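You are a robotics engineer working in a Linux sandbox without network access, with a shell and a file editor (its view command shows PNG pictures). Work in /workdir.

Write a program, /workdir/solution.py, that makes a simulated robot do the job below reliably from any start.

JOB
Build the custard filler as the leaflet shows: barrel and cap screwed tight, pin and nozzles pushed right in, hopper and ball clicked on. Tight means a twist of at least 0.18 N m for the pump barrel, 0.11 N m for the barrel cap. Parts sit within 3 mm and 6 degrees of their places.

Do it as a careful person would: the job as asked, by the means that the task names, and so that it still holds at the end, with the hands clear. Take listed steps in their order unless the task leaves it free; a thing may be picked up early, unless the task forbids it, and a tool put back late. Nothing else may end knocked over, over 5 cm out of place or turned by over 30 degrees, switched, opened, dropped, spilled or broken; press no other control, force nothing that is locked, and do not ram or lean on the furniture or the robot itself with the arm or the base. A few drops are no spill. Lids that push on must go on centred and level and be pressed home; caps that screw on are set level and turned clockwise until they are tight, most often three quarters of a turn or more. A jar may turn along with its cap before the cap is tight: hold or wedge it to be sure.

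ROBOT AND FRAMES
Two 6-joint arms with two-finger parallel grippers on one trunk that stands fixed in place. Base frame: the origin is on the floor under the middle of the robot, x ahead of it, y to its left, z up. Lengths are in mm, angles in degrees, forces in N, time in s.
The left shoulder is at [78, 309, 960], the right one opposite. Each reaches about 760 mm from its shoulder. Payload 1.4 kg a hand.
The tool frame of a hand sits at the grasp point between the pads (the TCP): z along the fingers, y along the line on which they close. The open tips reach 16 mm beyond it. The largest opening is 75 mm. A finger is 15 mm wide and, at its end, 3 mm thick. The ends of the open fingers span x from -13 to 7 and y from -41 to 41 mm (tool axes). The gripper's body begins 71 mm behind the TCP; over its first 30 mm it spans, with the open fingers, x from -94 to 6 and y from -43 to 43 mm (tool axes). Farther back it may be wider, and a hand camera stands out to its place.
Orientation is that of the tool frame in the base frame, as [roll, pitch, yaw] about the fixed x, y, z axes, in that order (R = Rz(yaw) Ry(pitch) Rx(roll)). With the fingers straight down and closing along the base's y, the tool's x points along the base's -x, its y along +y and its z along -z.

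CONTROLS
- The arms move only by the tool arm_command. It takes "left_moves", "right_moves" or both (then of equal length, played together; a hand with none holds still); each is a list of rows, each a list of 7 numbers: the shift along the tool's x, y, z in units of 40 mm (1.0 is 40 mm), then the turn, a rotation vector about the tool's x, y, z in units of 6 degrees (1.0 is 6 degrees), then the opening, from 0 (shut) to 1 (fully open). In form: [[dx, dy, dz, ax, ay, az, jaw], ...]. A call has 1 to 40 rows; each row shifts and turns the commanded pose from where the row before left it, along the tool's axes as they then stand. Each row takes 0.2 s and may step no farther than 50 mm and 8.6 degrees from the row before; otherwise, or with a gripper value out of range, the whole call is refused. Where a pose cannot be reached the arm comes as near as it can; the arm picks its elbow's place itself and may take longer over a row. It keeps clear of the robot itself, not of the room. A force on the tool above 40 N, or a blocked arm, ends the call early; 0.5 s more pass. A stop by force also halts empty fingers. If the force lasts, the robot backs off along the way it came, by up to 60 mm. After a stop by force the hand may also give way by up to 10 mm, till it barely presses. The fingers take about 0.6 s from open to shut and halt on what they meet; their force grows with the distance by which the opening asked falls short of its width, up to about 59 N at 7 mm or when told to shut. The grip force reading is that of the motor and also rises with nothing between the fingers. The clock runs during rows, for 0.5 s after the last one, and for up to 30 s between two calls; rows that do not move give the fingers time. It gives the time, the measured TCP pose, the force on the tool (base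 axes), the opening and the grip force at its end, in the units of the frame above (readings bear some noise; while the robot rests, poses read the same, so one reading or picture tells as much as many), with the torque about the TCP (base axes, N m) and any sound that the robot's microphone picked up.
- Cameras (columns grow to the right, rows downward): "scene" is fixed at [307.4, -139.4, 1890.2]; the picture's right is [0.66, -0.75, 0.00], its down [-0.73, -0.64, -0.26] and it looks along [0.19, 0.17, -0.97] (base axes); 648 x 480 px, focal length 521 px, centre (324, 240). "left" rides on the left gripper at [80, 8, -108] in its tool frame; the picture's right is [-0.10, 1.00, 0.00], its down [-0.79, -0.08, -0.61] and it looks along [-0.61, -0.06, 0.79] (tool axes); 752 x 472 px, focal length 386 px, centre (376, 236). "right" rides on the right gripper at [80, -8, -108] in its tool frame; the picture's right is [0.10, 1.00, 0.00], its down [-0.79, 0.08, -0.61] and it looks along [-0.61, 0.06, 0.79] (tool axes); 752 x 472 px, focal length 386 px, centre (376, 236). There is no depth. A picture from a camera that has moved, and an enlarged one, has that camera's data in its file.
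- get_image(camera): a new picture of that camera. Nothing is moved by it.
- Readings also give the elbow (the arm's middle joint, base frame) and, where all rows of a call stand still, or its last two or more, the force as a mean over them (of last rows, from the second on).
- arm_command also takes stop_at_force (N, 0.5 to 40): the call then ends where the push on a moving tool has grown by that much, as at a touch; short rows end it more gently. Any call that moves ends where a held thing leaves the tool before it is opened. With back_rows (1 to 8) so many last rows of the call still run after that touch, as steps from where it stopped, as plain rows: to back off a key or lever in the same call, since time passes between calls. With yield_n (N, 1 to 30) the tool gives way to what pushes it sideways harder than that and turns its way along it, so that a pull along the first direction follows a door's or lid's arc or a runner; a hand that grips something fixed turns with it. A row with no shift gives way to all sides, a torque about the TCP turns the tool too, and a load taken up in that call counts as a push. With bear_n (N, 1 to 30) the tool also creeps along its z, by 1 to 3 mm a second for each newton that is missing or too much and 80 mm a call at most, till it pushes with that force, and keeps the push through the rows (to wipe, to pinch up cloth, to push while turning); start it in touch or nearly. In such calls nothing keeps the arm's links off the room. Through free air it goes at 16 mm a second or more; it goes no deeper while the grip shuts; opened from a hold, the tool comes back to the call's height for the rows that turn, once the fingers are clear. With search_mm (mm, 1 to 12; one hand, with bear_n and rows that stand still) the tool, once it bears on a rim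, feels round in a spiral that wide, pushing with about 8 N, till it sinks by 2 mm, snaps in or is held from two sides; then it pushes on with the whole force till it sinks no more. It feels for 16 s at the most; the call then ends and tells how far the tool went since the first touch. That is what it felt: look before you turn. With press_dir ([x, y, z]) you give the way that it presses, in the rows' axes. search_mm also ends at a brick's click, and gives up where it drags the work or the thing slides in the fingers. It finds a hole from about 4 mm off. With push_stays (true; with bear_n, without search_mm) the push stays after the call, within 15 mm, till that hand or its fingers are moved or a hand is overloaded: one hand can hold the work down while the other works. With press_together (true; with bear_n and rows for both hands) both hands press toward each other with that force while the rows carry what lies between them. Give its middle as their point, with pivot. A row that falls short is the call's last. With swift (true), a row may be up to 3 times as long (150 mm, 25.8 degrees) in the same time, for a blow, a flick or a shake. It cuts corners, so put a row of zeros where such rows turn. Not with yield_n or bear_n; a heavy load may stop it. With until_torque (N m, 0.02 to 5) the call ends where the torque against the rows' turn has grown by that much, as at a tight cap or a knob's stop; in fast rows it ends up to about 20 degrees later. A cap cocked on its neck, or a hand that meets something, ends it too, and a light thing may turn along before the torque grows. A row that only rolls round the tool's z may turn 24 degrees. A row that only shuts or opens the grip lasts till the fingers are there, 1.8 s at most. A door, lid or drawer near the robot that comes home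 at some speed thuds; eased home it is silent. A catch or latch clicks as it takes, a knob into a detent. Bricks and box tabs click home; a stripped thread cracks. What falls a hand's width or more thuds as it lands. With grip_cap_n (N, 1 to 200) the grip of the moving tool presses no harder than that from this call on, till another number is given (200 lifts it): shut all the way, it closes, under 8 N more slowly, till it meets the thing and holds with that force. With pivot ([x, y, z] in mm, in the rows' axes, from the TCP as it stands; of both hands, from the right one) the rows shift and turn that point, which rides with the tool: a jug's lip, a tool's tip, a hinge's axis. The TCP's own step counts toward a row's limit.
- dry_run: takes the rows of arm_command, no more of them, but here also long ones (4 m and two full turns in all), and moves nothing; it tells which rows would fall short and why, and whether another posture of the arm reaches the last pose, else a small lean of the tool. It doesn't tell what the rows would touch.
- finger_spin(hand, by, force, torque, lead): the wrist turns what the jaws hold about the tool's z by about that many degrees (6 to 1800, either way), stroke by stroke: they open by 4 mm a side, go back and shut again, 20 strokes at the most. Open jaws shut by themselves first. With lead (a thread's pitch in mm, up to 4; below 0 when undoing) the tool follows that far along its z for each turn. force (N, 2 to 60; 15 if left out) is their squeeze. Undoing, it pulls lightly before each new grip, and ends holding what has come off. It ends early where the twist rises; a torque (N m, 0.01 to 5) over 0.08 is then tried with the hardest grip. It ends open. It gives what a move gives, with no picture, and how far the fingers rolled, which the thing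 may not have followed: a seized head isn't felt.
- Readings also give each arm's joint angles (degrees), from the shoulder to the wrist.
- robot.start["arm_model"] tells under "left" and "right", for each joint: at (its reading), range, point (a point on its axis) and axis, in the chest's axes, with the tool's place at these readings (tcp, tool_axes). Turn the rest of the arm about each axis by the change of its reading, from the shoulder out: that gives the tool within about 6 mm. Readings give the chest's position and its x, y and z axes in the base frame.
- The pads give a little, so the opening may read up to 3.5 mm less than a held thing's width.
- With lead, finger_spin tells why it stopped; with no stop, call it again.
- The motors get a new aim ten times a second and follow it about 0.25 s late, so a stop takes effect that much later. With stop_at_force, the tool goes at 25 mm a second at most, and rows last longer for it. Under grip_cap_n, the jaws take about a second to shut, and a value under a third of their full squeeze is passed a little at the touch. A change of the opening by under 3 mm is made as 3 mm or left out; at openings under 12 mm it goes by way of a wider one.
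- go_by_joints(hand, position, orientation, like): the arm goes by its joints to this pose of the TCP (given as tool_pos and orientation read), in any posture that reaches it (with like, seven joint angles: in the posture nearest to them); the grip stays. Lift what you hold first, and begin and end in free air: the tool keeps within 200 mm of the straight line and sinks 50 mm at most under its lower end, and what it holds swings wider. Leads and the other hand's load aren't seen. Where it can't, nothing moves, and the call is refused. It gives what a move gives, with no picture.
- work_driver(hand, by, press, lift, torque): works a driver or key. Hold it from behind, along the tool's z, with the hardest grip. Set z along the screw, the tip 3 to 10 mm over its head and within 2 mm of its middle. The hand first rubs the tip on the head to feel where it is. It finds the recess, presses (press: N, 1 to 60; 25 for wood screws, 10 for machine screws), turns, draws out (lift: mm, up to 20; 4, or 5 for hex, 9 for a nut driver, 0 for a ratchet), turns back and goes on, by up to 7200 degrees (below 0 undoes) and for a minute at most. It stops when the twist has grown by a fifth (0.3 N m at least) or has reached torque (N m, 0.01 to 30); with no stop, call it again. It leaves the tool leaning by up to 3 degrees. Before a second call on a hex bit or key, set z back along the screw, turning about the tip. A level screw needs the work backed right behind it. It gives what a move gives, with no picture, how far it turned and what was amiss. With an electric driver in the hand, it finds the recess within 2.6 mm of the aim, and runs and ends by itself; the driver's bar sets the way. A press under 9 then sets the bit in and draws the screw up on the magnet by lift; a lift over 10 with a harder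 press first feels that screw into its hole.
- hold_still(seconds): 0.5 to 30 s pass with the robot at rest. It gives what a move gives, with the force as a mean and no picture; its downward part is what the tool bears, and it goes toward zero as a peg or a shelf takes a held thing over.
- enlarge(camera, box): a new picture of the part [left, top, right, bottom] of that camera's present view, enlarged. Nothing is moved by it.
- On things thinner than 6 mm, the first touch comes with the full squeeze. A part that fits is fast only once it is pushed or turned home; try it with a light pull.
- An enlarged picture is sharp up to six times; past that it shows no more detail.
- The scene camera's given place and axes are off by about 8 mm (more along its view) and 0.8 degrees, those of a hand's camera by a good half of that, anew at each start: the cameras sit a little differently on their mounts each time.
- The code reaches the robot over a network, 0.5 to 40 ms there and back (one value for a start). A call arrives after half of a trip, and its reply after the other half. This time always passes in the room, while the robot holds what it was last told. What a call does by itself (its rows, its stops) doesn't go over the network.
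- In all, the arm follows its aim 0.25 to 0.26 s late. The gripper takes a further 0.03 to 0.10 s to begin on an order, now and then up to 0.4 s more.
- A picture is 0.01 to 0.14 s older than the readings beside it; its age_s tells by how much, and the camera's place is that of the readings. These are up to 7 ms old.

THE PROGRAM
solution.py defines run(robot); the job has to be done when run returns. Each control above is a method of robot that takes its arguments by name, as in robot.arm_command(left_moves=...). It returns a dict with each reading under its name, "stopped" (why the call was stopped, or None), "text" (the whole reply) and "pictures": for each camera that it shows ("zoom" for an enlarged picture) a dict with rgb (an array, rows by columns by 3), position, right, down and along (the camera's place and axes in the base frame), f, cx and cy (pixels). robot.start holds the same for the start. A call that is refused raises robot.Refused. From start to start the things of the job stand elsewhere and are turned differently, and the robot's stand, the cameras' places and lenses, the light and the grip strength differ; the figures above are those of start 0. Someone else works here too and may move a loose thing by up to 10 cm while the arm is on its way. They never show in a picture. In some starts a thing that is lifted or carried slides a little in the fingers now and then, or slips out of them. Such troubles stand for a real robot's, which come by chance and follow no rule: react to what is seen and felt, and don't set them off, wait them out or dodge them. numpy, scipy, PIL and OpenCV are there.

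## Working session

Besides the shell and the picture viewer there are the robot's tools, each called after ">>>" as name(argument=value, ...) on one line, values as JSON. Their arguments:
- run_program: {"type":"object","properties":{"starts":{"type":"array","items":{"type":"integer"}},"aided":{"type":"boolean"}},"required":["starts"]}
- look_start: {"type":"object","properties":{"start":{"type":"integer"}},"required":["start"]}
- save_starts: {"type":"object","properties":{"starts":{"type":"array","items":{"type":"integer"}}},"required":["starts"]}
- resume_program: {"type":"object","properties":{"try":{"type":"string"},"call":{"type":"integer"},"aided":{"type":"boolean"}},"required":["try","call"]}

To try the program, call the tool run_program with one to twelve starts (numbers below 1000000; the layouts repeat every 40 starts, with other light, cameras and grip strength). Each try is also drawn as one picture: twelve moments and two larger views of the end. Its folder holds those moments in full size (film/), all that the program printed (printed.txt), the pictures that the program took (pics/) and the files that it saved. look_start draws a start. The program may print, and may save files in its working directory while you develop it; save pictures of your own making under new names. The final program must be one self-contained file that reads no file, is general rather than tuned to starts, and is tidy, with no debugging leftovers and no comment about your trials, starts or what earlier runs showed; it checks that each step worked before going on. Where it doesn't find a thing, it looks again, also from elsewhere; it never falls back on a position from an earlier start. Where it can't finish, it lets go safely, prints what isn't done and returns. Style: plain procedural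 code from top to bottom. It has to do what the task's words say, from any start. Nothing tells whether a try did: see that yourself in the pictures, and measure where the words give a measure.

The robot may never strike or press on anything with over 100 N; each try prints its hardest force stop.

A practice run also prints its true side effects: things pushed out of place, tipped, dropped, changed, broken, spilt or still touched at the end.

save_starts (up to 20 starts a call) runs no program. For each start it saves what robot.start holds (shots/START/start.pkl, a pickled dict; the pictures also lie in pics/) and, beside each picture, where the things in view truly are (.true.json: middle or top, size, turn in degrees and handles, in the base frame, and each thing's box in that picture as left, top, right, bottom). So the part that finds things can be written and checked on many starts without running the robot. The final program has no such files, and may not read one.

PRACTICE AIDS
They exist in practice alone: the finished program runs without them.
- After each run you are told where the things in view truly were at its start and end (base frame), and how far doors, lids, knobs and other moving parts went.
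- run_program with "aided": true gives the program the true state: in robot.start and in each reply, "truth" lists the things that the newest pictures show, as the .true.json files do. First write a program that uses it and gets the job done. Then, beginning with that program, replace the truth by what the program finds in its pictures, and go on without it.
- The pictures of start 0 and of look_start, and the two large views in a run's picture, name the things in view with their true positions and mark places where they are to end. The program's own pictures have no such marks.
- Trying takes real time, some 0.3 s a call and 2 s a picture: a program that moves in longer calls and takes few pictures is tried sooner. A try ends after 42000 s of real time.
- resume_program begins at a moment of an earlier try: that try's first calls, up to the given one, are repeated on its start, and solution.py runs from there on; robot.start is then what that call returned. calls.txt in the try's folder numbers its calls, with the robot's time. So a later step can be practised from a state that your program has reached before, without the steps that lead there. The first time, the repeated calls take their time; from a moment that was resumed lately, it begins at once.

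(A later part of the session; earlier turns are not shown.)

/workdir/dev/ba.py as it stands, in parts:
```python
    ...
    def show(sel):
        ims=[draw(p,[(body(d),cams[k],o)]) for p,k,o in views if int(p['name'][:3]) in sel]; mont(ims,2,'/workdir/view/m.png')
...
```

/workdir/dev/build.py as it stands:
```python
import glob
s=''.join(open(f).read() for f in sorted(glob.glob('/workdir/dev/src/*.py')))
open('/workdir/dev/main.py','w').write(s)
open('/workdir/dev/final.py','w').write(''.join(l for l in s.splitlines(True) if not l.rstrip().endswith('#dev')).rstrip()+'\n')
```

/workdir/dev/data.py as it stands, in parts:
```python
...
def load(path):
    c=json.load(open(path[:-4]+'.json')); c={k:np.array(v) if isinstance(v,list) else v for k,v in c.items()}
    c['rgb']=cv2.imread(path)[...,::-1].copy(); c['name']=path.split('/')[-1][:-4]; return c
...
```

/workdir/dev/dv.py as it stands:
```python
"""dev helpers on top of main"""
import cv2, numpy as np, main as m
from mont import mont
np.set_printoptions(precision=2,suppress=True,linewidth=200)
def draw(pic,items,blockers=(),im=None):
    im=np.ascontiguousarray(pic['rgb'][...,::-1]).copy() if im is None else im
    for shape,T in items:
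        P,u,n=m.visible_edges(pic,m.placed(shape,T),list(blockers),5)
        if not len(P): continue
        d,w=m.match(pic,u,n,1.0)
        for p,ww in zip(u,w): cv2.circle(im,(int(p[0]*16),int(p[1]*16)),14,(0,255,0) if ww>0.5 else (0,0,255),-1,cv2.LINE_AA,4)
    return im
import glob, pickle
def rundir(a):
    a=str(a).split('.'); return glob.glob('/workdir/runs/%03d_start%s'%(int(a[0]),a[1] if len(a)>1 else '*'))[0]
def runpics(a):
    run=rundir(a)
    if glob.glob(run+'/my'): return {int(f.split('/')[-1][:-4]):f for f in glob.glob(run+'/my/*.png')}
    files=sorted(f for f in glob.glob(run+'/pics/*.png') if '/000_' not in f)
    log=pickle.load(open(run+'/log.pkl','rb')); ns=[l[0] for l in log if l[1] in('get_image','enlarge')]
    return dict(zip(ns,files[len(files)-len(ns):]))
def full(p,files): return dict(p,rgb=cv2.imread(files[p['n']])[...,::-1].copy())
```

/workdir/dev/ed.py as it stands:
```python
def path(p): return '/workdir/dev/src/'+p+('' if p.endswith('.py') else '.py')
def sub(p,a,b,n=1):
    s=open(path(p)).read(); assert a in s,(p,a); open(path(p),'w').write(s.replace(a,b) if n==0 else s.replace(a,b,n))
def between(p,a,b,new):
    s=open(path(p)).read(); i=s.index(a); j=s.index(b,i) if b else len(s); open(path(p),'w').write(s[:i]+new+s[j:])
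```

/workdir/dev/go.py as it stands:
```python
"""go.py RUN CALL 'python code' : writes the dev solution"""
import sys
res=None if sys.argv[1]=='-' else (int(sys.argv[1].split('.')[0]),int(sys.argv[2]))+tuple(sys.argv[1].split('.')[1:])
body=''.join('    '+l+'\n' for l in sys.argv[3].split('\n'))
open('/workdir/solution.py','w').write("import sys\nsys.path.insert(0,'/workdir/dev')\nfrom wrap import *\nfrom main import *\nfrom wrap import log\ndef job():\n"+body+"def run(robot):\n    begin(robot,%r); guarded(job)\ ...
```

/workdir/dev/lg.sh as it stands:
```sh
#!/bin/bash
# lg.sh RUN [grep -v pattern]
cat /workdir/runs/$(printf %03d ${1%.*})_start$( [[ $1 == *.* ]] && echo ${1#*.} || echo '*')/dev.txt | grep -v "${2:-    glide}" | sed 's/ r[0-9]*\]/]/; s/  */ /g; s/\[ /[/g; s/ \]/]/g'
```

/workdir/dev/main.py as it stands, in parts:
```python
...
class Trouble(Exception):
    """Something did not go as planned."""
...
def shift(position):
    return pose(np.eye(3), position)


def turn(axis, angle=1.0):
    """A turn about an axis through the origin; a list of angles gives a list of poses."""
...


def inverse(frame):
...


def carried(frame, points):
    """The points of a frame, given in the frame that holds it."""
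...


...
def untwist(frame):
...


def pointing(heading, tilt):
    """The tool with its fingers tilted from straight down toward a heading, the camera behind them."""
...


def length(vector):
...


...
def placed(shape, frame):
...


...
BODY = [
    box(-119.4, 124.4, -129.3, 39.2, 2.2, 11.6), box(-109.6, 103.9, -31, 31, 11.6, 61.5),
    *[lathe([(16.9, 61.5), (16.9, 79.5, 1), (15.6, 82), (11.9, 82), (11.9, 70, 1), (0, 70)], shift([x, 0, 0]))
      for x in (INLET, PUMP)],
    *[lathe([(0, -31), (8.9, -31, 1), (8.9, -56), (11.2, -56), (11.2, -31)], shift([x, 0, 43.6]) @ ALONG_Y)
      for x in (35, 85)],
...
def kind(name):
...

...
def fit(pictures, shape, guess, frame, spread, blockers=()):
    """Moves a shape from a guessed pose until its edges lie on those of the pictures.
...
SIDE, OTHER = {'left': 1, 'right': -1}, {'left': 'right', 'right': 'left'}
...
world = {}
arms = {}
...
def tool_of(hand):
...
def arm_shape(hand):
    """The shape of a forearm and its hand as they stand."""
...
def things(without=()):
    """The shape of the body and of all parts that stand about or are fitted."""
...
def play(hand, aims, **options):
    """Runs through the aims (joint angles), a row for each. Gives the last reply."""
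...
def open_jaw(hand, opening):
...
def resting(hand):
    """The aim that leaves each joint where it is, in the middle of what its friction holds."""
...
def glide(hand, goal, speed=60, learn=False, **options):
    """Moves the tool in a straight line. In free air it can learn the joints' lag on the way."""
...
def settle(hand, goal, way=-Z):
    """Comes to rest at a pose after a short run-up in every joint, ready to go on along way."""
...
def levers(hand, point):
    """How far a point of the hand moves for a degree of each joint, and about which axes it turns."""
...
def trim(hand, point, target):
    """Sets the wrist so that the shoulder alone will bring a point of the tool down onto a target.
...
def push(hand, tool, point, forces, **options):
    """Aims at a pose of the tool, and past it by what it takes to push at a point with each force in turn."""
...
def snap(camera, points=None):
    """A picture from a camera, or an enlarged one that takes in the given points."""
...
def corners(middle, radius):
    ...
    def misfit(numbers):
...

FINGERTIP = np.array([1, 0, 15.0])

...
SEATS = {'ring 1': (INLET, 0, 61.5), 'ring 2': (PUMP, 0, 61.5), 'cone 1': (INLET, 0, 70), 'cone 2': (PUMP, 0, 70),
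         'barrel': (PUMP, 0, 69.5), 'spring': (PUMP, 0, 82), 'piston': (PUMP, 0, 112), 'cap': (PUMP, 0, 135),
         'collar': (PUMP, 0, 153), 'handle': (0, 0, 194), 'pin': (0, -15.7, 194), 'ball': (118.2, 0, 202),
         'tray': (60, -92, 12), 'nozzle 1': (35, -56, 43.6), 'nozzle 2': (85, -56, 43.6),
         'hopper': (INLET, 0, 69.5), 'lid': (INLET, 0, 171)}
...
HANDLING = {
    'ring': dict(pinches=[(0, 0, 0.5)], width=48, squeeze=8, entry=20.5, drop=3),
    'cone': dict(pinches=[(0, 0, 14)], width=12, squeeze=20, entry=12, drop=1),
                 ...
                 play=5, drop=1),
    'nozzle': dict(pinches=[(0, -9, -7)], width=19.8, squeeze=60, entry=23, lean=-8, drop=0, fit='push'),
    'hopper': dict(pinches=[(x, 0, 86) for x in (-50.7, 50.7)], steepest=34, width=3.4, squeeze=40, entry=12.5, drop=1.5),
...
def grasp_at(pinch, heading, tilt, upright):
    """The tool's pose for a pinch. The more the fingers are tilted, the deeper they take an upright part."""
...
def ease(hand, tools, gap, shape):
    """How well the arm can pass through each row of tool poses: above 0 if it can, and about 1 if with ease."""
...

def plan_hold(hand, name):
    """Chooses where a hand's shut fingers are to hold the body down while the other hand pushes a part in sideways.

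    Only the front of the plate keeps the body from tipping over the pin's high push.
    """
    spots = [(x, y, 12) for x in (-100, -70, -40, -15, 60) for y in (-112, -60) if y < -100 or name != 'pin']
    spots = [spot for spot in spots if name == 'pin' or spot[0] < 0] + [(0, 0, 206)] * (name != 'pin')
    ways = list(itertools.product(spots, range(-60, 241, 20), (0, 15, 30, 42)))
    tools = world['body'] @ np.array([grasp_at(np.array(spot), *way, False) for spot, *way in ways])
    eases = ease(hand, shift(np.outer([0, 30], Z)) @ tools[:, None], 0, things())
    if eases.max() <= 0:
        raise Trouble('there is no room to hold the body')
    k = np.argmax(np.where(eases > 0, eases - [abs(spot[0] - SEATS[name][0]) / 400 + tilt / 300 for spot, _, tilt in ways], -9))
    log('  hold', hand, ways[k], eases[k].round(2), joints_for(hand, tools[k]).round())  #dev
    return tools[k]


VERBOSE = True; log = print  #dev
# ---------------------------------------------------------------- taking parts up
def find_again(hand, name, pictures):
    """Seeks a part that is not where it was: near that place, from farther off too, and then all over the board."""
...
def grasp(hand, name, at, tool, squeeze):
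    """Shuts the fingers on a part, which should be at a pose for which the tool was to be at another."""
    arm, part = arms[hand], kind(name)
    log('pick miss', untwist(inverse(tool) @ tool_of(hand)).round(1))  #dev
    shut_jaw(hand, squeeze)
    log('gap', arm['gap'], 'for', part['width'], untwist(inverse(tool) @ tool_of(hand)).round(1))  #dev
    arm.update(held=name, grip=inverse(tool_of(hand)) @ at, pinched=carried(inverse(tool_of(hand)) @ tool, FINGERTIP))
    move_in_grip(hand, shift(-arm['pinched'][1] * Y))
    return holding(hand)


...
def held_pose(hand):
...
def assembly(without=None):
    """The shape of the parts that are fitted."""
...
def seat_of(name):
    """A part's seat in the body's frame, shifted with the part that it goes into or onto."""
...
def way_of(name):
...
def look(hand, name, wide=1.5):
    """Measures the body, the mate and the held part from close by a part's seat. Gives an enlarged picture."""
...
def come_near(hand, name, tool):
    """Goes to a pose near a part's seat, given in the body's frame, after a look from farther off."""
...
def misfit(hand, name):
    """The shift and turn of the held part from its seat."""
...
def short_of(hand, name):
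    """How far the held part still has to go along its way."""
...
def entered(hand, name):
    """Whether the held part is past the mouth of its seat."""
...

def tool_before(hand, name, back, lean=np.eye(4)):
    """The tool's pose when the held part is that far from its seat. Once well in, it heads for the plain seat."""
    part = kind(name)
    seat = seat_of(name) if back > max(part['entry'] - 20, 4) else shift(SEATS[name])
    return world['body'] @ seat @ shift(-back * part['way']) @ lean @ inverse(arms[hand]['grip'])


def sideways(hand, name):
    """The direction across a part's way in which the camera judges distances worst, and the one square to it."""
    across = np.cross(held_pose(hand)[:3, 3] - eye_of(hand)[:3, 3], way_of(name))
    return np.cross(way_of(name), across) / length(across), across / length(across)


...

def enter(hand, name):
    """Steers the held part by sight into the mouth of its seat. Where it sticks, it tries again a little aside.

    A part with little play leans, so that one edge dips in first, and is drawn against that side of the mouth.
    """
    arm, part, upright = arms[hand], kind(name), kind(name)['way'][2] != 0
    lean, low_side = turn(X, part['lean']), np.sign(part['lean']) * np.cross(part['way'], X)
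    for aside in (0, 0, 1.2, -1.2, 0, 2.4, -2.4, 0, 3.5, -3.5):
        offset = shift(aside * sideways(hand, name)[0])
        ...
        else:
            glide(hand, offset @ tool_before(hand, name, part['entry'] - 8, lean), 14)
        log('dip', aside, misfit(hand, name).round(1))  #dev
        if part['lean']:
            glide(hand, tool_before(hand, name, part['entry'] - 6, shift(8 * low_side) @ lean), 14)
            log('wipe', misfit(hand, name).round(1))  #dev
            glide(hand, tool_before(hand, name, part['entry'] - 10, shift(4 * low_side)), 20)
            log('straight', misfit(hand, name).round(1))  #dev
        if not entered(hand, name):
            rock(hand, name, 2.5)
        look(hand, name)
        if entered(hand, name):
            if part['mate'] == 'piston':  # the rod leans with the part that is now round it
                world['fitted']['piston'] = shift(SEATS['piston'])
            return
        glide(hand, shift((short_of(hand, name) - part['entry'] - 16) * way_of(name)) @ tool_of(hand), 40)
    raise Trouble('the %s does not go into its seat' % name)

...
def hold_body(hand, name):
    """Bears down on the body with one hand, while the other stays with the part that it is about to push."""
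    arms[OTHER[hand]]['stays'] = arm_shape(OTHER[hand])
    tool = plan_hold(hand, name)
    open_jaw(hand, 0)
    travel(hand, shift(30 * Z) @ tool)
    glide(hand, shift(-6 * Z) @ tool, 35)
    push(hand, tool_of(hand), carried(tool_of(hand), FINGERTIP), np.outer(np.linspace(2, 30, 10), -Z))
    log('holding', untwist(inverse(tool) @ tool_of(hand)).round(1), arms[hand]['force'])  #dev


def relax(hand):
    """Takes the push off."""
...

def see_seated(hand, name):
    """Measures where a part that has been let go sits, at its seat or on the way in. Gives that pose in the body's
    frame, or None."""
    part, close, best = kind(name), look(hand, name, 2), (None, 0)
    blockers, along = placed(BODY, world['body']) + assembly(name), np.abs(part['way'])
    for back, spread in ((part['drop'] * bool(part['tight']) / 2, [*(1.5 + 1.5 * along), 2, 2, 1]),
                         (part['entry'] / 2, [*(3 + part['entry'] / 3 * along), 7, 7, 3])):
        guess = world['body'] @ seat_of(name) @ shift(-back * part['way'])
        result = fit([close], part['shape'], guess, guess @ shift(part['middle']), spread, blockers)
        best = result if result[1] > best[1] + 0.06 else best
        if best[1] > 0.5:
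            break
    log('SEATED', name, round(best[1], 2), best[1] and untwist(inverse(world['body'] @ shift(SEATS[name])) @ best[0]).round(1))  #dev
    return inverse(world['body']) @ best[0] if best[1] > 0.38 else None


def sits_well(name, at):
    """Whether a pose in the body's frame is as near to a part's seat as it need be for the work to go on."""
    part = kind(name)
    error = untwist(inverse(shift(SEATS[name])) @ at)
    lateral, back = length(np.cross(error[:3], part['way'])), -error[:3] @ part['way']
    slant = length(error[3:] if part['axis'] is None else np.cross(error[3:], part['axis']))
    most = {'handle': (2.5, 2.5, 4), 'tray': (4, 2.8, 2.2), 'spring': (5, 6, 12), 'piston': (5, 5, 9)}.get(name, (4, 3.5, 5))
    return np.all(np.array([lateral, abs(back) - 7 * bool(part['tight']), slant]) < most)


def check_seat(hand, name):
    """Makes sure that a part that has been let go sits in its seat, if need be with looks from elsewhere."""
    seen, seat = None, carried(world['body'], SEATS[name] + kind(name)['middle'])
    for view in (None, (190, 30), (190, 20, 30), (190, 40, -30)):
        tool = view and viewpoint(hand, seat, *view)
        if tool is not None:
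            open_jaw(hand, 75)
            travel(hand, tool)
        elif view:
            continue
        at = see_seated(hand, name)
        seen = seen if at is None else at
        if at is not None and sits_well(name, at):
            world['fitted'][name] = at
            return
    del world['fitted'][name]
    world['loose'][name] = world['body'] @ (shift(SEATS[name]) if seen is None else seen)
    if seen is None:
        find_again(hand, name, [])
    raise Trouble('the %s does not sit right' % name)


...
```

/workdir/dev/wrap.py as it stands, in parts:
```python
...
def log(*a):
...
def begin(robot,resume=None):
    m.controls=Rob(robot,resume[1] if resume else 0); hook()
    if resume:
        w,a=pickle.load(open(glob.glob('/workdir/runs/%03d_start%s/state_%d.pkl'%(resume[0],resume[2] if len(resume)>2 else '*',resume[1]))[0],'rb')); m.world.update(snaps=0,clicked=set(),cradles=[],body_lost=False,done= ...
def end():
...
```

View /workdir/view/m.png

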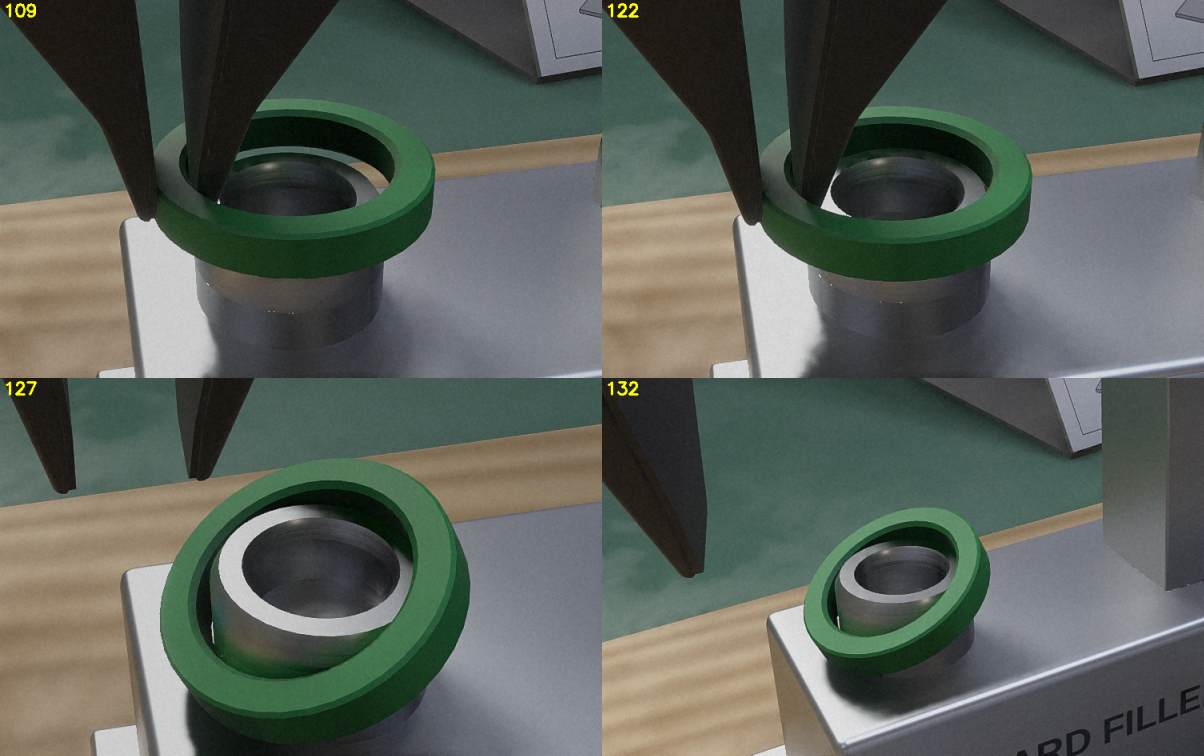

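```bash
cd /workdir/dev; python3 - <<'E'
from ed import *
sub('f_planning',"'ring': dict(pinches=[(0, 0, 0.5)], width=48, squeeze=8, entry=20.5, drop=3),","'ring': dict(pinches=[(x, 0, 3.5) for x in (-21, 21)], width=6, squeeze=12, entry=20.5, lean=8, drop=17.5),")
sub('f_planning',"entry=23, lean=-8,","entry=23, lean=8,")
between('f_planning',"def plan_hold(hand, name):","VERBOSE = True",'''def plan_touch(hand, spots, costs, without=()):
    """Chooses one of some spots in the body's frame, and the tool's pose there in which the shut fingers touch it."""
    ways = list(itertools.product(range(len(spots)), range(-60, 241, 20), (0, 15, 30, 42)))
    tools = np.array([grasp_at(np.array(spots[k]), *way, False) for k, *way in ways])
    eases = ease(hand, shift(np.outer([0, 30], Z)) @ world['body'] @ tools[:, None], 0, things(without))
    if eases.max() <= 0:
        raise Trouble('there is no room for the %s hand on the body' % hand)
    return tools[np.argmax(np.where(eases > 0, eases - [costs[k] + tilt / 300 for k, _, tilt in ways], -9))]


''')
g='g_handling'
sub(g,'''    arms[OTHER[hand]]['stays'] = arm_shape(OTHER[hand])
    tool = plan_hold(hand, name)
''','''    arms[OTHER[hand]]['stays'] = arm_shape(OTHER[hand])
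    spots = [(x, -112, 12) for x in (-100, -70, -40, -15)]  # only the plate's front keeps the pin's high push from tipping it
    spots += [(60, -112, 12)] if name == 'pin' else [(x, -60, 12) for x, _, _ in spots] + [(0, 0, 206)]
    tool = world['body'] @ plan_touch(hand, spots, [abs(x - SEATS[name][0]) / 400 for x, _, _ in spots])
''')
sub(g,"arm.update(held=name, grip=inverse(tool_of(hand)) @ at, pinched=carried(inverse(tool_of(hand)) @ tool, FINGERTIP))",
"arm.update(held=name, grip=inverse(tool_of(hand)) @ at, pinched=carried(inverse(tool_of(hand)) @ tool, FINGERTIP),\n               lean=np.eye(4))")
between(g,"def tool_before(","def sideways(",'''def tool_before(hand, name, back, aside=0):
    """The tool's pose when the held part is that far from its seat. Once well in, it heads for the plain seat."""
    arm, part = arms[hand], kind(name)
    seat = seat_of(name) if back > max(part['entry'] - 20, 4) else shift(SEATS[name])
    return world['body'] @ seat @ shift(aside - back * part['way']) @ arm['lean'] @ inverse(arm['grip'])


''')
between(g,"def enter(hand, name):","        if not entered(hand, name):\n            rock",'''def leaning(hand, name):
    """How the held part leans at the mouth of its seat, where along it it is then drawn, and how it leans after that.

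    A ring leads with the side away from the fingers, one of which will stop on the boss.
    """
    arm, part = arms[hand], kind(name)
    if name.startswith('ring'):
        pinch = carried(inverse(arm['grip']), arm['pinched']) * [1, 1, 0]
        draw = pinch / length(pinch)
        lean = shift(-1.5 * draw) @ turn(np.cross(draw, Z), part['lean'])
        return lean, draw, lean
    draw = Z if part['way'] is Y else -Y
    return turn(np.cross(draw, part['way']), part['lean']), draw, np.eye(4)


def enter(hand, name):
    """Steers the held part by sight into the mouth of its seat. Where it sticks, it tries again a little aside.

    A part with little play leans, so that one edge dips in first, and is drawn against that side of the mouth.
    """
    arm, part, upright = arms[hand], kind(name), kind(name)['way'][2] != 0
    for aside in (0, 0, 1.2, -1.2, 0, 2.4, -2.4, 0, 3.5, -3.5):
        arm['lean'], draw, lean_after = leaning(hand, name)
        offset = shift(aside * sideways(hand, name)[0])
        for _ in range(4):
            settle(hand, offset @ tool_before(hand, name, part['entry'] + 10), way_of(name))
            look(hand, name)
            error = untwist(inverse(offset @ tool_before(hand, name, short_of(hand, name)) @ arm['grip']) @ held_pose(hand))
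            if length(error[:3]) < (3 if upright else 2) and length(error[3:]) < 2 and short_of(hand, name) > part['entry'] + 6:
                break
        if upright:
            trim(hand, arm['grip'][:3, 3], (offset @ tool_before(hand, name, part['entry']) @ arm['grip'])[:3, 3])
            lower = (part['entry'] - 7 - short_of(hand, name)) / levers(hand, held_pose(hand)[:3, 3])[0][1, 2]
            lead = (arm['lag'][0] + arm['lag'][1]) / 2 + lower * np.array([[0.3], [0.6], [0.8], [1], [1]])
            play(hand, resting(hand) + lead * np.eye(6)[1])
        else:
            glide(hand, offset @ tool_before(hand, name, part['entry'] - 8), 14)
        log('dip', aside, misfit(hand, name).round(1))  #dev
        if part['lean']:
            glide(hand, tool_before(hand, name, part['entry'] - 6, 8 * draw), 14)
            log('wipe', misfit(hand, name).round(1))  #dev
            arm['lean'] = lean_after
            glide(hand, tool_before(hand, name, part['entry'] - 10, 4 * draw), 20)
            log('straight', misfit(hand, name).round(1))  #dev
''')
between(g,"def see_seated(","def sits_well(",'''def see_seated(hand, name):
    """Measures where a part that has been let go sits: at its seat, on the way in or cocked. Gives that pose in the
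    body's frame, or None."""
    part, close, best = kind(name), look(hand, name, 2), (None, 0)
    blockers, along = placed(BODY, world['body']) + assembly(name), np.abs(part['way'])
    guesses = [(part['drop'] * bool(part['tight']) / 2, np.eye(4), [*(1.5 + 1.5 * along), 2, 2, 1])]
    for axis in (0 * X, X, -X, Y, -Y):
        guesses.append((part['entry'] / 2, turn(axis, 17), [*(3 + part['entry'] / 3 * along), 7, 7, 3]))
    for k, (back, cocked, spread) in enumerate(guesses):
        guess = world['body'] @ seat_of(name) @ shift(-back * part['way']) @ cocked
        result = fit([close], part['shape'], guess, guess @ shift(part['middle']), spread, blockers)
        best = result if result[1] > best[1] + 0.06 else best
        if best[1] > (0.6 if k > 1 else 0.5):
            break
    log('SEATED', name, round(best[1], 2), best[1] and untwist(inverse(world['body'] @ shift(SEATS[name])) @ best[0]).round(1))  #dev
    return inverse(world['body']) @ best[0] if best[1] > 0.38 else None


def tap_ring(hand, name, at):
    """Taps a ring that hangs cocked on its boss on its high side, outward and down, so that it slips."""
    outward = -at[:3, 2] * [1, 1, 0] / length(at[:2, 2])
    top = carried(at, 8 * Z + 23 * np.cross(np.cross(at[:3, 2], outward), at[:3, 2]))
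    tool = plan_touch(hand, [top], [0], [name])
    open_jaw(hand, 0)
    come_near(hand, name, shift(20 * Z) @ tool)
    look(hand, name)
    settle(hand, world['body'] @ shift(8 * Z) @ tool)
    glide(hand, world['body'] @ shift(-3 * Z) @ tool, 12)
    log('tap', untwist(inverse(tool) @ inverse(world['body']) @ tool_of(hand)).round(1))  #dev
    glide(hand, world['body'] @ shift(5 * outward - 14 * Z) @ tool, 10)
    log('tap', untwist(inverse(tool) @ inverse(world['body']) @ tool_of(hand)).round(1))  #dev
    glide(hand, shift(40 * Z) @ tool_of(hand))


''')
E
sed -i "s/\[x.setdefault('stays',\[\]) for x in a.values()\]/[(x.setdefault('stays',[]),x.setdefault('lean',np.eye(4))) for x in a.values()]/" wrap.py
python3 build.py; python3 go.py 46.1 142 "name='ring 1'; at=inverse(world['body'])@world['loose'].pop(name); world['fitted'][name]=at
tap_ring('left',name,at); see_seated('left',name); truth('ring'); put_in('ring 2'); truth('ring')"; python3 -c "import main"
```

```text
(no output)
```

>>> resume_program(try="046_start1", call=142, aided=true)

```text
start 1: the program ran to its end; ended at 277 s after 60 calls; force stops 0; side effects: none; picture: runs/050_start1/film.png
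truly, at the start (base frame, mm): filler body middle [514.0, 32.0, 855.0], turned -91.0 degrees; valve cone middle [433.0, 281.0, 764.0], turned -91.0 degrees; seal ring middle [435.0, 441.0, 763.0], turned -91.0 degrees; valve cone middle [432.0, 221.0, 764.0], turned -91.0 degrees; seal ring middle [434.0, 356.0, 763.0], turned -91.0 degrees; return spring middle [561.0, -161.0, 767.0], turned -91.0 degrees; piston middle [522.0, 249.0, 788.0], turned -91.0 degrees; dose collar middle [560.0, -231.0, 759.0], turned -91.0 degrees; pump handle middle [643.0, -343.0, 776.0], turned -91.0 degrees; pivot pin middle [461.0, -315.0, 772.0], turned -91.0 degrees; drip catcher middle [645.0, -193.0, 761.0], turned -91.0 degrees; filling nozzle middle [461.0, -170.0, 772.0], turned -91.0 degrees; filling nozzle middle [460.0, -240.0, 772.0], turned -91.0 degrees; hopper top middle [632.0, 267.0, 767.0], turned -91.0 degrees; pump barrel middle [525.0, 429.0, 789.0], turned -91.0 degrees; barrel cap middle [524.0, 339.0, 761.0], turned -91.0 degrees
truly, at the end (base frame, mm): filler body middle [514.0, 32.0, 855.0], turned -91.0 degrees; valve cone middle [433.0, 281.0, 764.0], turned -91.0 degrees; seal ring middle [558.0, -37.0, 818.0], turned -165.0 degrees; valve cone middle [432.0, 221.0, 764.0], turned -91.0 degrees; seal ring middle [560.0, 115.0, 830.0], turned -115.0 degrees; return spring middle [561.0, -161.0, 767.0], turned -91.0 degrees; piston middle [522.0, 249.0, 788.0], turned -91.0 degrees; dose collar middle [560.0, -231.0, 759.0], turned -91.0 degrees; pump handle middle [643.0, -343.0, 776.0], turned -91.0 degrees; pivot pin middle [462.0, -315.0, 772.0], turned -91.0 degrees; drip catcher middle [645.0, -193.0, 761.0], turned -91.0 degrees; filling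 nozzle middle [461.0, -170.0, 772.0], turned -91.0 degrees; filling nozzle middle [460.0, -240.0, 772.0], turned -91.0 degrees; hopper top middle [632.0, 267.0, 767.0], turned -91.0 degrees; pump barrel middle [525.0, 429.0, 789.0], turned -91.0 degrees; barrel cap middle [524.0, 339.0, 761.0], turned -91.0 degrees
```

```bash
cd /workdir/dev; ./lg.sh 50 "    glide\|trim\|  fit\|search" | tail -40 | cut -c1-200
```

```text
[147 214s] look ring 1 None
[151 217s] look ring 1 None
[154 221s] tap [4.1 -0.3 2.6 0.1 0.3 0.1]
[155 223s] tap [6.4 -1.8 8.2 0.1 0.6 -0.6]
[159 226s] look ring 1 None
[159 226s] SEATED ring 1 0.76 [-0.6 -0.1 12.9 4.5 -20.1 -0.]
[159 226s] TRUTH body [514.0, 32.0, 855.0] -91.0 0 [('seal ring', [-81, 0, 78], -24, 21)]
[159 226s] grasp ring 2 left tilt 46 1.11 1.07
[170 243s] pick miss [1.3 1.2 -0.8 -0.3 0.5 0.2]
[171 246s] gap 6.1 for 6 [0.7 1.6 0.1 -0.2 -0.1 0.2]
[178 255s] look ring 2 [-5.2 -45.6 65.1 0.5 -0.5 -0.7] None
[184 261s] look ring 2 [-3.3 3.1 33.2 0.2 -7.9 0.2] None
[189 265s] look ring 2 [-0.9 0.3 32.2 0.4 -8.1 0.3] None
[192 269s] dip 0 [-1.7 -0.4 16.3 -0.5 -7.4 0.4]
[193 271s] wipe [1.8 0.3 16.8 -0.4 -7. 0.5]
[194 272s] straight [1.7 0.6 16.8 0.2 -7.4 0.4]
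[197 273s] look ring 2 [0.6 0.6 17.1 0.7 -5.7 0.3] None
[197 273s] STATE entered ring 2
[202 277s] look ring 2 None
[202 277s] SEATED ring 2 0.71 [0.7 0.7 0.4 0.4 0. -0.]
[202 277s] TRUTH body [514.0, 32.0, 855.0] -91.0 0 [('seal ring', [71, 0, 66], -74, 0), ('seal ring', [-81, 0, 78], -24, 21)]
```

```bash
cd /workdir/dev; python3 - <<'E'
from ed import *
g='g_handling'
sub(g,"glide(hand, world['body'] @ shift(-3 * Z) @ tool, 12)","glide(hand, world['body'] @ shift(3 * outward - 9 * Z) @ tool, 12); snap(hand, corners(carried(world['body'], top), 35))")
sub(g,"glide(hand, world['body'] @ shift(5 * outward - 14 * Z) @ tool, 10)","glide(hand, world['body'] @ shift(16 * outward - 14 * Z) @ tool, 12); snap(hand, corners(carried(world['body'], top), 35))")
sub(g,"log('tap', untwist(inverse(tool) @ inverse(world['body']) @ tool_of(hand)).round(1))","log('tap', untwist(inverse(world['body']) @ tool_of(hand))[:3].round(1) - tool[:3, 3].round(1))",0)
E
python3 build.py; python3 go.py 46.1 142 "name='ring 1'; at=inverse(world['body'])@world['loose'].pop(name); world['fitted'][name]=at
tap_ring('left',name,at); see_seated('left',name); truth('ring')"; python3 -c "import main"
```

```text
(no output)
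```

>>> resume_program(try="046_start1", call=142, aided=true)

```text
start 1: the program ran to its end; ended at 228 s after 21 calls; force stops 0; side effects: none; picture: runs/051_start1/film.png
truly, at the start (base frame, mm): filler body middle [514.0, 32.0, 855.0], turned -91.0 degrees; valve cone middle [433.0, 281.0, 764.0], turned -91.0 degrees; seal ring middle [435.0, 441.0, 763.0], turned -91.0 degrees; valve cone middle [432.0, 221.0, 764.0], turned -91.0 degrees; seal ring middle [434.0, 356.0, 763.0], turned -91.0 degrees; return spring middle [561.0, -161.0, 767.0], turned -91.0 degrees; piston middle [522.0, 249.0, 788.0], turned -91.0 degrees; dose collar middle [560.0, -231.0, 759.0], turned -91.0 degrees; pump handle middle [643.0, -343.0, 776.0], turned -91.0 degrees; pivot pin middle [461.0, -315.0, 772.0], turned -91.0 degrees; drip catcher middle [645.0, -193.0, 761.0], turned -91.0 degrees; filling nozzle middle [461.0, -170.0, 772.0], turned -91.0 degrees; filling nozzle middle [460.0, -240.0, 772.0], turned -91.0 degrees; hopper top middle [632.0, 267.0, 767.0], turned -91.0 degrees; pump barrel middle [525.0, 429.0, 789.0], turned -91.0 degrees; barrel cap middle [524.0, 339.0, 761.0], turned -91.0 degrees
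truly, at the end (base frame, mm): filler body middle [514.0, 32.0, 855.0], turned -91.0 degrees; valve cone middle [433.0, 281.0, 764.0], turned -91.0 degrees; seal ring middle [435.0, 441.0, 763.0], turned -91.0 degrees; seal ring middle [560.0, 115.0, 829.0], turned -114.0 degrees; return spring middle [561.0, -161.0, 767.0], turned -91.0 degrees; piston middle [522.0, 249.0, 788.0], turned -91.0 degrees; dose collar middle [560.0, -231.0, 759.0], turned -91.0 degrees; pump handle middle [643.0, -343.0, 776.0], turned -91.0 degrees; pivot pin middle [461.0, -315.0, 772.0], turned -91.0 degrees; drip catcher middle [645.0, -193.0, 761.0], turned -91.0 degrees; filling nozzle middle [461.0, -170.0, 772.0], turned -91.0 degrees; filling nozzle middle [460.0, -240.0, 772.0], turned -91.0 degrees; hopper top middle [632.0, 267.0, 767.0], turned -91.0 degrees; pump barrel middle [525.0, 429.0, 789.0], turned -91.0 degrees; barrel cap middle [524.0, 339.0, 761.0], turned -91.0 degrees; ball grip middle [559.0, -306.0, 767.0], turned -91.0 degrees
```

```bash
cd /workdir/dev; ./lg.sh 51 "    glide\|trim\|  fit\|search" | tail -40 | cut -c1-200; cat > zooms.sh <<'E'
#!/bin/bash
# zooms.sh RUN COLS SCALE LAST [r] : the last enlarged pictures of a run
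python3 show.py $1 $2 $3 $(python3 -c "
import pickle,dv;print(*[str(l[0])+'$5' for l in pickle.load(open(dv.rundir('$1')+'/log.pkl','rb')) if l[1]=='enlarge'][-$4:])")
E
chmod +x zooms.sh; ./zooms.sh 51 2 0.7 4 r
```

```text
[147 214s] look ring 1 None
[151 216s] look ring 1 None
[156 222s] tap [2.7 -0.4 -7.4]
[159 226s] tap [8. 3.7 -8.4]
[163 228s] look ring 1 None
[163 228s] SEATED ring 1 0.72 [-0.2 -0.1 12.6 2.7 -15.6 -0.]
[163 228s] TRUTH body [514.0, 32.0, 855.0] -91.0 0 [('seal ring', [-81, 0, 77], -23, 18)]
```

View /workdir/view/m.png

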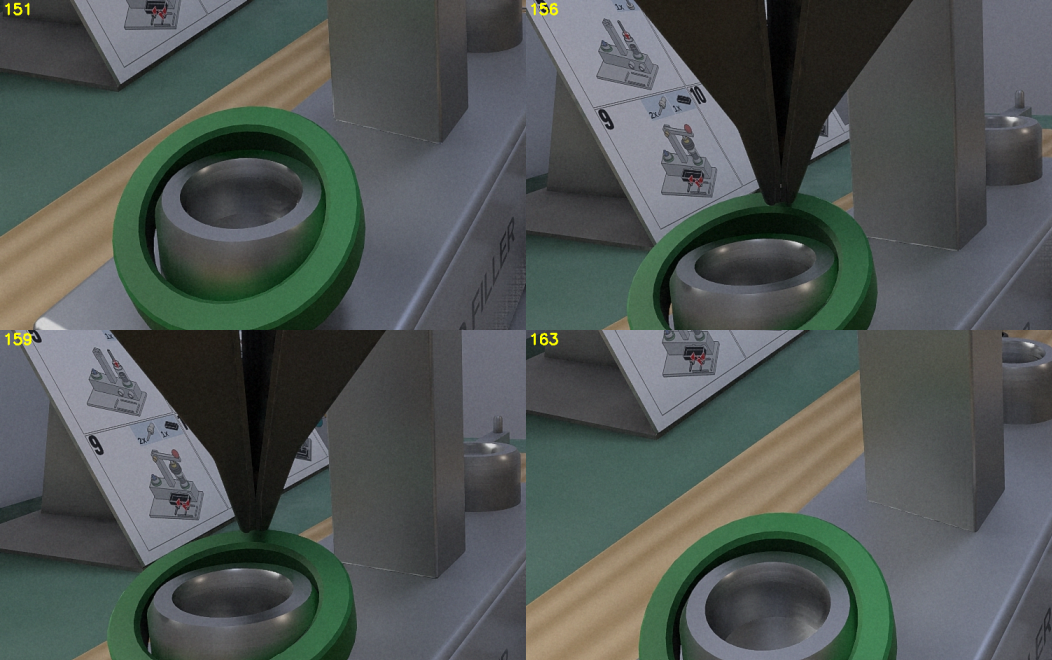

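```bash
cd /workdir/dev; python3 - <<'E'
from ed import *
g='g_handling'
between(g,"    glide(hand, world['body'] @ shift(3 * outward - 9 * Z)","    glide(hand, shift(40 * Z) @ tool_of(hand))",'''    glide(hand, world['body'] @ shift(-5 * Z) @ tool, 15)
    push(hand, tool_of(hand), carried(world['body'], top), np.outer(np.linspace(1, 7, 12), world['body'][:3, :3] @ (0.3 * outward - Z)))
    log('tap', untwist(inverse(world['body']) @ tool_of(hand))[:3].round(1) - tool[:3, 3].round(1)); snap(hand, corners(carried(world['body'], top), 35))  #dev
    relax(hand)
''')
E
python3 build.py; python3 go.py 46.1 142 "name='ring 1'; at=inverse(world['body'])@world['loose'].pop(name); world['fitted'][name]=at
tap_ring('left',name,at); see_seated('left',name); truth('ring')"; python3 -c "import main"
```

```text
(no output)
```

>>> resume_program(try="046_start1", call=142, aided=true)

```text
start 1: the program ran to its end; ended at 230 s after 20 calls; force stops 0; side effects: none; picture: runs/052_start1/film.png
truly, at the start (base frame, mm): filler body middle [514.0, 32.0, 855.0], turned -91.0 degrees; valve cone middle [433.0, 281.0, 764.0], turned -91.0 degrees; seal ring middle [435.0, 441.0, 763.0], turned -91.0 degrees; valve cone middle [432.0, 221.0, 764.0], turned -91.0 degrees; seal ring middle [434.0, 356.0, 763.0], turned -91.0 degrees; return spring middle [561.0, -161.0, 767.0], turned -91.0 degrees; piston middle [522.0, 249.0, 788.0], turned -91.0 degrees; dose collar middle [560.0, -231.0, 759.0], turned -91.0 degrees; pump handle middle [643.0, -343.0, 776.0], turned -91.0 degrees; pivot pin middle [461.0, -315.0, 772.0], turned -91.0 degrees; drip catcher middle [645.0, -193.0, 761.0], turned -91.0 degrees; filling nozzle middle [461.0,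 -170.0, 772.0], turned -91.0 degrees; filling nozzle middle [460.0, -240.0, 772.0], turned -91.0 degrees; hopper top middle [632.0, 267.0, 767.0], turned -91.0 degrees; pump barrel middle [525.0, 429.0, 789.0], turned -91.0 degrees; barrel cap middle [524.0, 339.0, 761.0], turned -91.0 degrees
truly, at the end (base frame, mm): filler body middle [514.0, 32.0, 855.0], turned -91.0 degrees; valve cone middle [433.0, 281.0, 764.0], turned -91.0 degrees; seal ring middle [435.0, 441.0, 763.0], turned -91.0 degrees; seal ring middle [560.0, 115.0, 829.0], turned -115.0 degrees; return spring middle [561.0, -161.0, 767.0], turned -91.0 degrees; piston middle [522.0, 249.0, 788.0], turned -91.0 degrees; dose collar middle [560.0, -231.0, 759.0], turned -91.0 degrees; pump handle middle [643.0, -343.0, 776.0], turned -91.0 degrees; pivot pin middle [461.0, -315.0, 772.0], turned -91.0 degrees; drip catcher middle [645.0, -193.0, 761.0], turned -91.0 degrees; filling nozzle middle [461.0, -170.0, 772.0], turned -91.0 degrees; filling nozzle middle [460.0, -240.0, 772.0], turned -91.0 degrees; hopper top middle [632.0, 267.0, 767.0], turned -91.0 degrees; pump barrel middle [525.0, 429.0, 789.0], turned -91.0 degrees; barrel cap middle [524.0, 339.0, 761.0], turned -91.0 degrees; ball grip middle [559.0, -306.0, 767.0], turned -91.0 degrees
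```

```bash
cd /workdir/dev; ./lg.sh 52 "    glide\|trim\|  fit\|search" | tail -40 | cut -c1-200
```

```text
[147 214s] look ring 1 None
[151 216s] look ring 1 None
[155 224s] tap [0.2 -5.4 -13.7]
[162 230s] look ring 1 None
[162 230s] SEATED ring 1 0.59 [-0.4 -0.1 12.8 8. -15.5 -0.]
[162 230s] TRUTH body [514.0, 32.0, 855.0] -91.0 0 [('seal ring', [-81, 0, 77], -24, 20)]
```

```bash
cd /workdir/dev; ./zooms.sh 52 3 0.65 3 r
```

```text
(no output)
```

View /workdir/view/m.png

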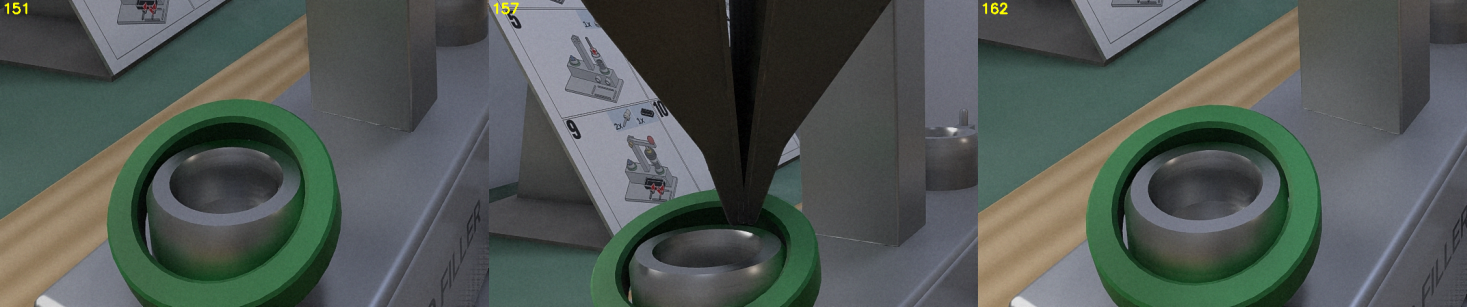

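```bash
cd /workdir/dev; python3 - <<'E'
from ed import *
g='g_handling'
sub('f_planning',"tools = np.array([grasp_at(np.array(spots[k]), *way, False) for k, *way in ways])","tools = np.array([shift(spots[k]) @ pointing(*way) @ shift(-FINGER_CORNER) for k, *way in ways])")
sub('f_planning',"FINGERTIP = np.array([1, 0, 15.0])","FINGERTIP, FINGER_CORNER = np.array([1, 0, 15.0]), np.array([7, 0, 15.5])")
sub(g,"carried(tool_of(hand), FINGERTIP), np.outer(np.linspace(2, 30, 10), -Z))","carried(tool_of(hand), FINGER_CORNER), np.outer(np.linspace(2, 30, 10), -Z))")
sub(g,"8 * Z + 23 * np.cross","8 * Z + 23.5 * np.cross")
sub(g,"(0.3 * outward - Z)","(0.4 * outward - Z)")
E
python3 build.py;  python3 -c "import main"
```

```text
(no output)
```

>>> resume_program(try="046_start1", call=142, aided=true)

```text
start 1: the program ran to its end; ended at 230 s after 20 calls; force stops 0; side effects: none; picture: runs/053_start1/film.png
truly, at the start (base frame, mm): filler body middle [514.0, 32.0, 855.0], turned -91.0 degrees; valve cone middle [433.0, 281.0, 764.0], turned -91.0 degrees; seal ring middle [435.0, 441.0, 763.0], turned -91.0 degrees; valve cone middle [432.0, 221.0, 764.0], turned -91.0 degrees; seal ring middle [434.0, 356.0, 763.0], turned -91.0 degrees; return spring middle [561.0, -161.0, 767.0], turned -91.0 degrees; piston middle [522.0, 249.0, 788.0], turned -91.0 degrees; dose collar middle [560.0, -231.0, 759.0], turned -91.0 degrees; pump handle middle [643.0, -343.0, 776.0], turned -91.0 degrees; pivot pin middle [461.0, -315.0, 772.0], turned -91.0 degrees; drip catcher middle [645.0, -193.0, 761.0], turned -91.0 degrees; filling nozzle middle [461.0, -170.0, 772.0], turned -91.0 degrees; filling nozzle middle [460.0, -240.0, 772.0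], turned -91.0 degrees; hopper top middle [632.0, 267.0, 767.0], turned -91.0 degrees; pump barrel middle [525.0, 429.0, 789.0], turned -91.0 degrees; barrel cap middle [524.0, 339.0, 761.0], turned -91.0 degrees
truly, at the end (base frame, mm): filler body middle [514.0, 32.0, 855.0], turned -91.0 degrees; valve cone middle [433.0, 281.0, 764.0], turned -91.0 degrees; seal ring middle [435.0, 441.0, 763.0], turned -91.0 degrees; seal ring middle [559.0, 114.0, 829.0], turned -113.0 degrees; return spring middle [561.0, -161.0, 767.0], turned -91.0 degrees; piston middle [522.0, 249.0, 788.0], turned -91.0 degrees; dose collar middle [560.0, -231.0, 759.0], turned -91.0 degrees; pump handle middle [643.0, -343.0, 776.0], turned -91.0 degrees; pivot pin middle [461.0, -315.0, 772.0], turned -91.0 degrees; drip catcher middle [645.0, -193.0, 761.0], turned -91.0 degrees; filling nozzle middle [461.0, -170.0, 772.0], turned -91.0 degrees; filling nozzle middle [460.0, -240.0, 772.0], turned -91.0 degrees; hopper top middle [632.0, 267.0, 767.0], turned -91.0 degrees; pump barrel middle [525.0, 429.0, 789.0], turned -91.0 degrees; barrel cap middle [524.0, 339.0, 761.0], turned -91.0 degrees; ball grip middle [559.0, -306.0, 767.0], turned -91.0 degrees
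```

```bash
cd /workdir/dev; ./lg.sh 53 "    glide\|trim\|  fit\|search" | tail -40 | cut -c1-200;  ./zooms.sh 53 3 0.65 3 r
```

```text
[147 214s] look ring 1 None
[151 217s] look ring 1 None
[155 224s] tap [2. -3.4 -10.9]
[162 230s] look ring 1 None
[162 230s] SEATED ring 1 0.55 [0.6 0.8 12.1 12.8 -6.1 -0.]
[162 230s] TRUTH body [514.0, 32.0, 855.0] -91.0 0 [('seal ring', [-80, -1, 77], -22, 19)]
```

View /workdir/view/m.png

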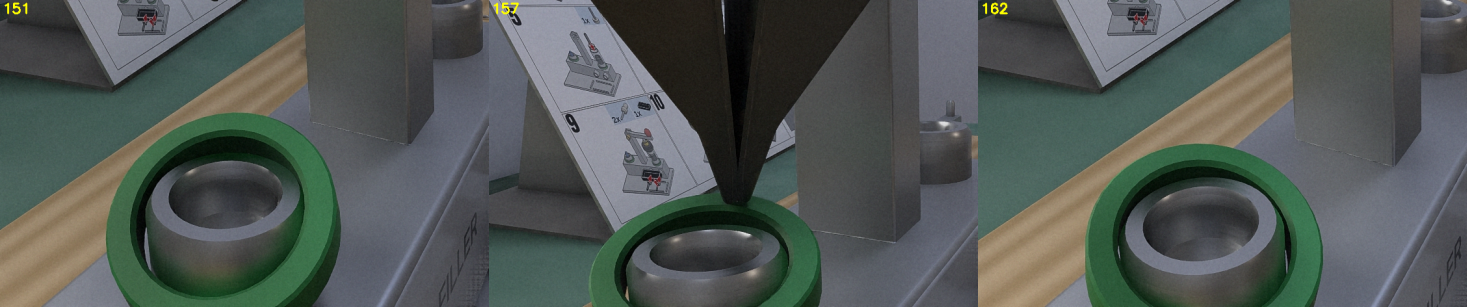

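```bash
cd /workdir/dev; python3 - <<'E'
from ed import *
g='g_handling'
between(g,"def tap_ring(","def sits_well(",'''def retake_ring(hand, name, at):
    """Takes a ring that hangs cocked on its boss by its high side; the pinch sets it level again."""
    part, high = kind(name), -at[:3, 2] * [1, 1, 0] / length(at[:2, 2])
    level = shift(SEATS[name] + (part['entry'] - 1.5) * Z - 2 * high)
    tools = (level @ part['turns'][:, None] @ part['grasps']).reshape(-1, 4, 4)
    eases = ease(hand, shift(np.outer([0, 30], Z)) @ world['body'] @ tools[:, None], 24, things([name]))
    sides = ((tools @ [*FINGERTIP, 1])[:, :3] - level[:3, 3]) @ high
    tool = tools[np.argmax(np.where(eases > 0, eases + sides / 4 - tools[:, 2, 2], -99))]
    open_jaw(hand, 24)
    come_near(hand, name, shift(28 * Z) @ tool)
    settle(hand, world['body'] @ shift(18 * Z) @ tool)
    look(hand, name)
    glide(hand, world['body'] @ tool, 30)
    grasp(hand, name, world['body'] @ level, world['body'] @ tool, part['squeeze'])
    glide(hand, shift(15 * Z) @ tool_of(hand))


''')
sub(g,'''    del world['fitted'][name]
    world['loose'][name] = world['body'] @ (shift(SEATS[name]) if seen is None else seen)
    if seen is None:
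        find_again(hand, name, [])
''','''    if seen is not None and name.startswith('ring'):
        retake_ring(hand, name, seen)
    else:
        world['loose'][name] = world['body'] @ (shift(SEATS[name]) if seen is None else seen)
    del world['fitted'][name]
    if seen is None:
        find_again(hand, name, [])
''')
sub('f_planning',"def plan_touch(hand, spots, costs, without=()):","def plan_touch(hand, spots, costs):")
sub('f_planning',"0, things(without))\n    if eases.max() <= 0:\n        raise Trouble('there is no room for the %s hand","0, things())\n    if eases.max() <= 0:\n        raise Trouble('there is no room for the %s hand")
E
python3 build.py; python3 go.py 46.1 142 "name='ring 1'; at=inverse(world['body'])@world['loose'].pop(name); world['fitted'][name]=at
retake_ring('left',name,at); del world['fitted'][name]; recover(name,1); put_in(name); truth('ring')"; python3 -c "import main"
```

```text
(no output)
```

>>> resume_program(try="046_start1", call=142, aided=true)

```text
start 1: the program ran to its end; ended at 324 s after 109 calls; force stops 0; side effects: none; picture: runs/054_start1/film.png
truly, at the start (base frame, mm): filler body middle [514.0, 32.0, 855.0], turned -91.0 degrees; valve cone middle [433.0, 281.0, 764.0], turned -91.0 degrees; seal ring middle [435.0, 441.0, 763.0], turned -91.0 degrees; valve cone middle [432.0, 221.0, 764.0], turned -91.0 degrees; seal ring middle [434.0, 356.0, 763.0], turned -91.0 degrees; return spring middle [561.0, -161.0, 767.0], turned -91.0 degrees; piston middle [522.0, 249.0, 788.0], turned -91.0 degrees; dose collar middle [560.0, -231.0, 759.0], turned -91.0 degrees; pump handle middle [643.0, -343.0, 776.0], turned -91.0 degrees; pivot pin middle [461.0, -315.0, 772.0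], turned -91.0 degrees; drip catcher middle [645.0, -193.0, 761.0], turned -91.0 degrees; filling nozzle middle [461.0, -170.0, 772.0], turned -91.0 degrees; filling nozzle middle [460.0, -240.0, 772.0], turned -91.0 degrees; hopper top middle [632.0, 267.0, 767.0], turned -91.0 degrees; pump barrel middle [525.0, 429.0, 789.0], turned -91.0 degrees; barrel cap middle [524.0, 339.0, 761.0], turned -91.0 degrees
truly, at the end (base frame, mm): filler body middle [514.0, 32.0, 855.0], turned -91.0 degrees; valve cone middle [433.0, 281.0, 764.0], turned -91.0 degrees; seal ring middle [435.0, 441.0, 763.0], turned -91.0 degrees; seal ring middle [559.0, 113.0, 818.0], turned -127.0 degrees; return spring middle [561.0, -161.0, 767.0], turned -91.0 degrees; piston middle [522.0, 249.0, 788.0], turned -91.0 degrees; dose collar middle [560.0, -231.0, 759.0], turned -91.0 degrees; pump handle middle [643.0, -343.0, 776.0], turned -91.0 degrees; pivot pin middle [462.0, -315.0, 772.0], turned -91.0 degrees; drip catcher middle [645.0, -193.0, 761.0], turned -91.0 degrees; filling nozzle middle [461.0, -170.0, 772.0], turned -91.0 degrees; filling nozzle middle [460.0, -240.0, 772.0], turned -91.0 degrees; hopper top middle [632.0, 267.0, 767.0], turned -91.0 degrees; pump barrel middle [525.0, 429.0, 789.0], turned -91.0 degrees; barrel cap middle [524.0, 339.0, 761.0], turned -91.0 degrees; ball grip middle [559.0, -306.0, 767.0], turned -91.0 degrees
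```

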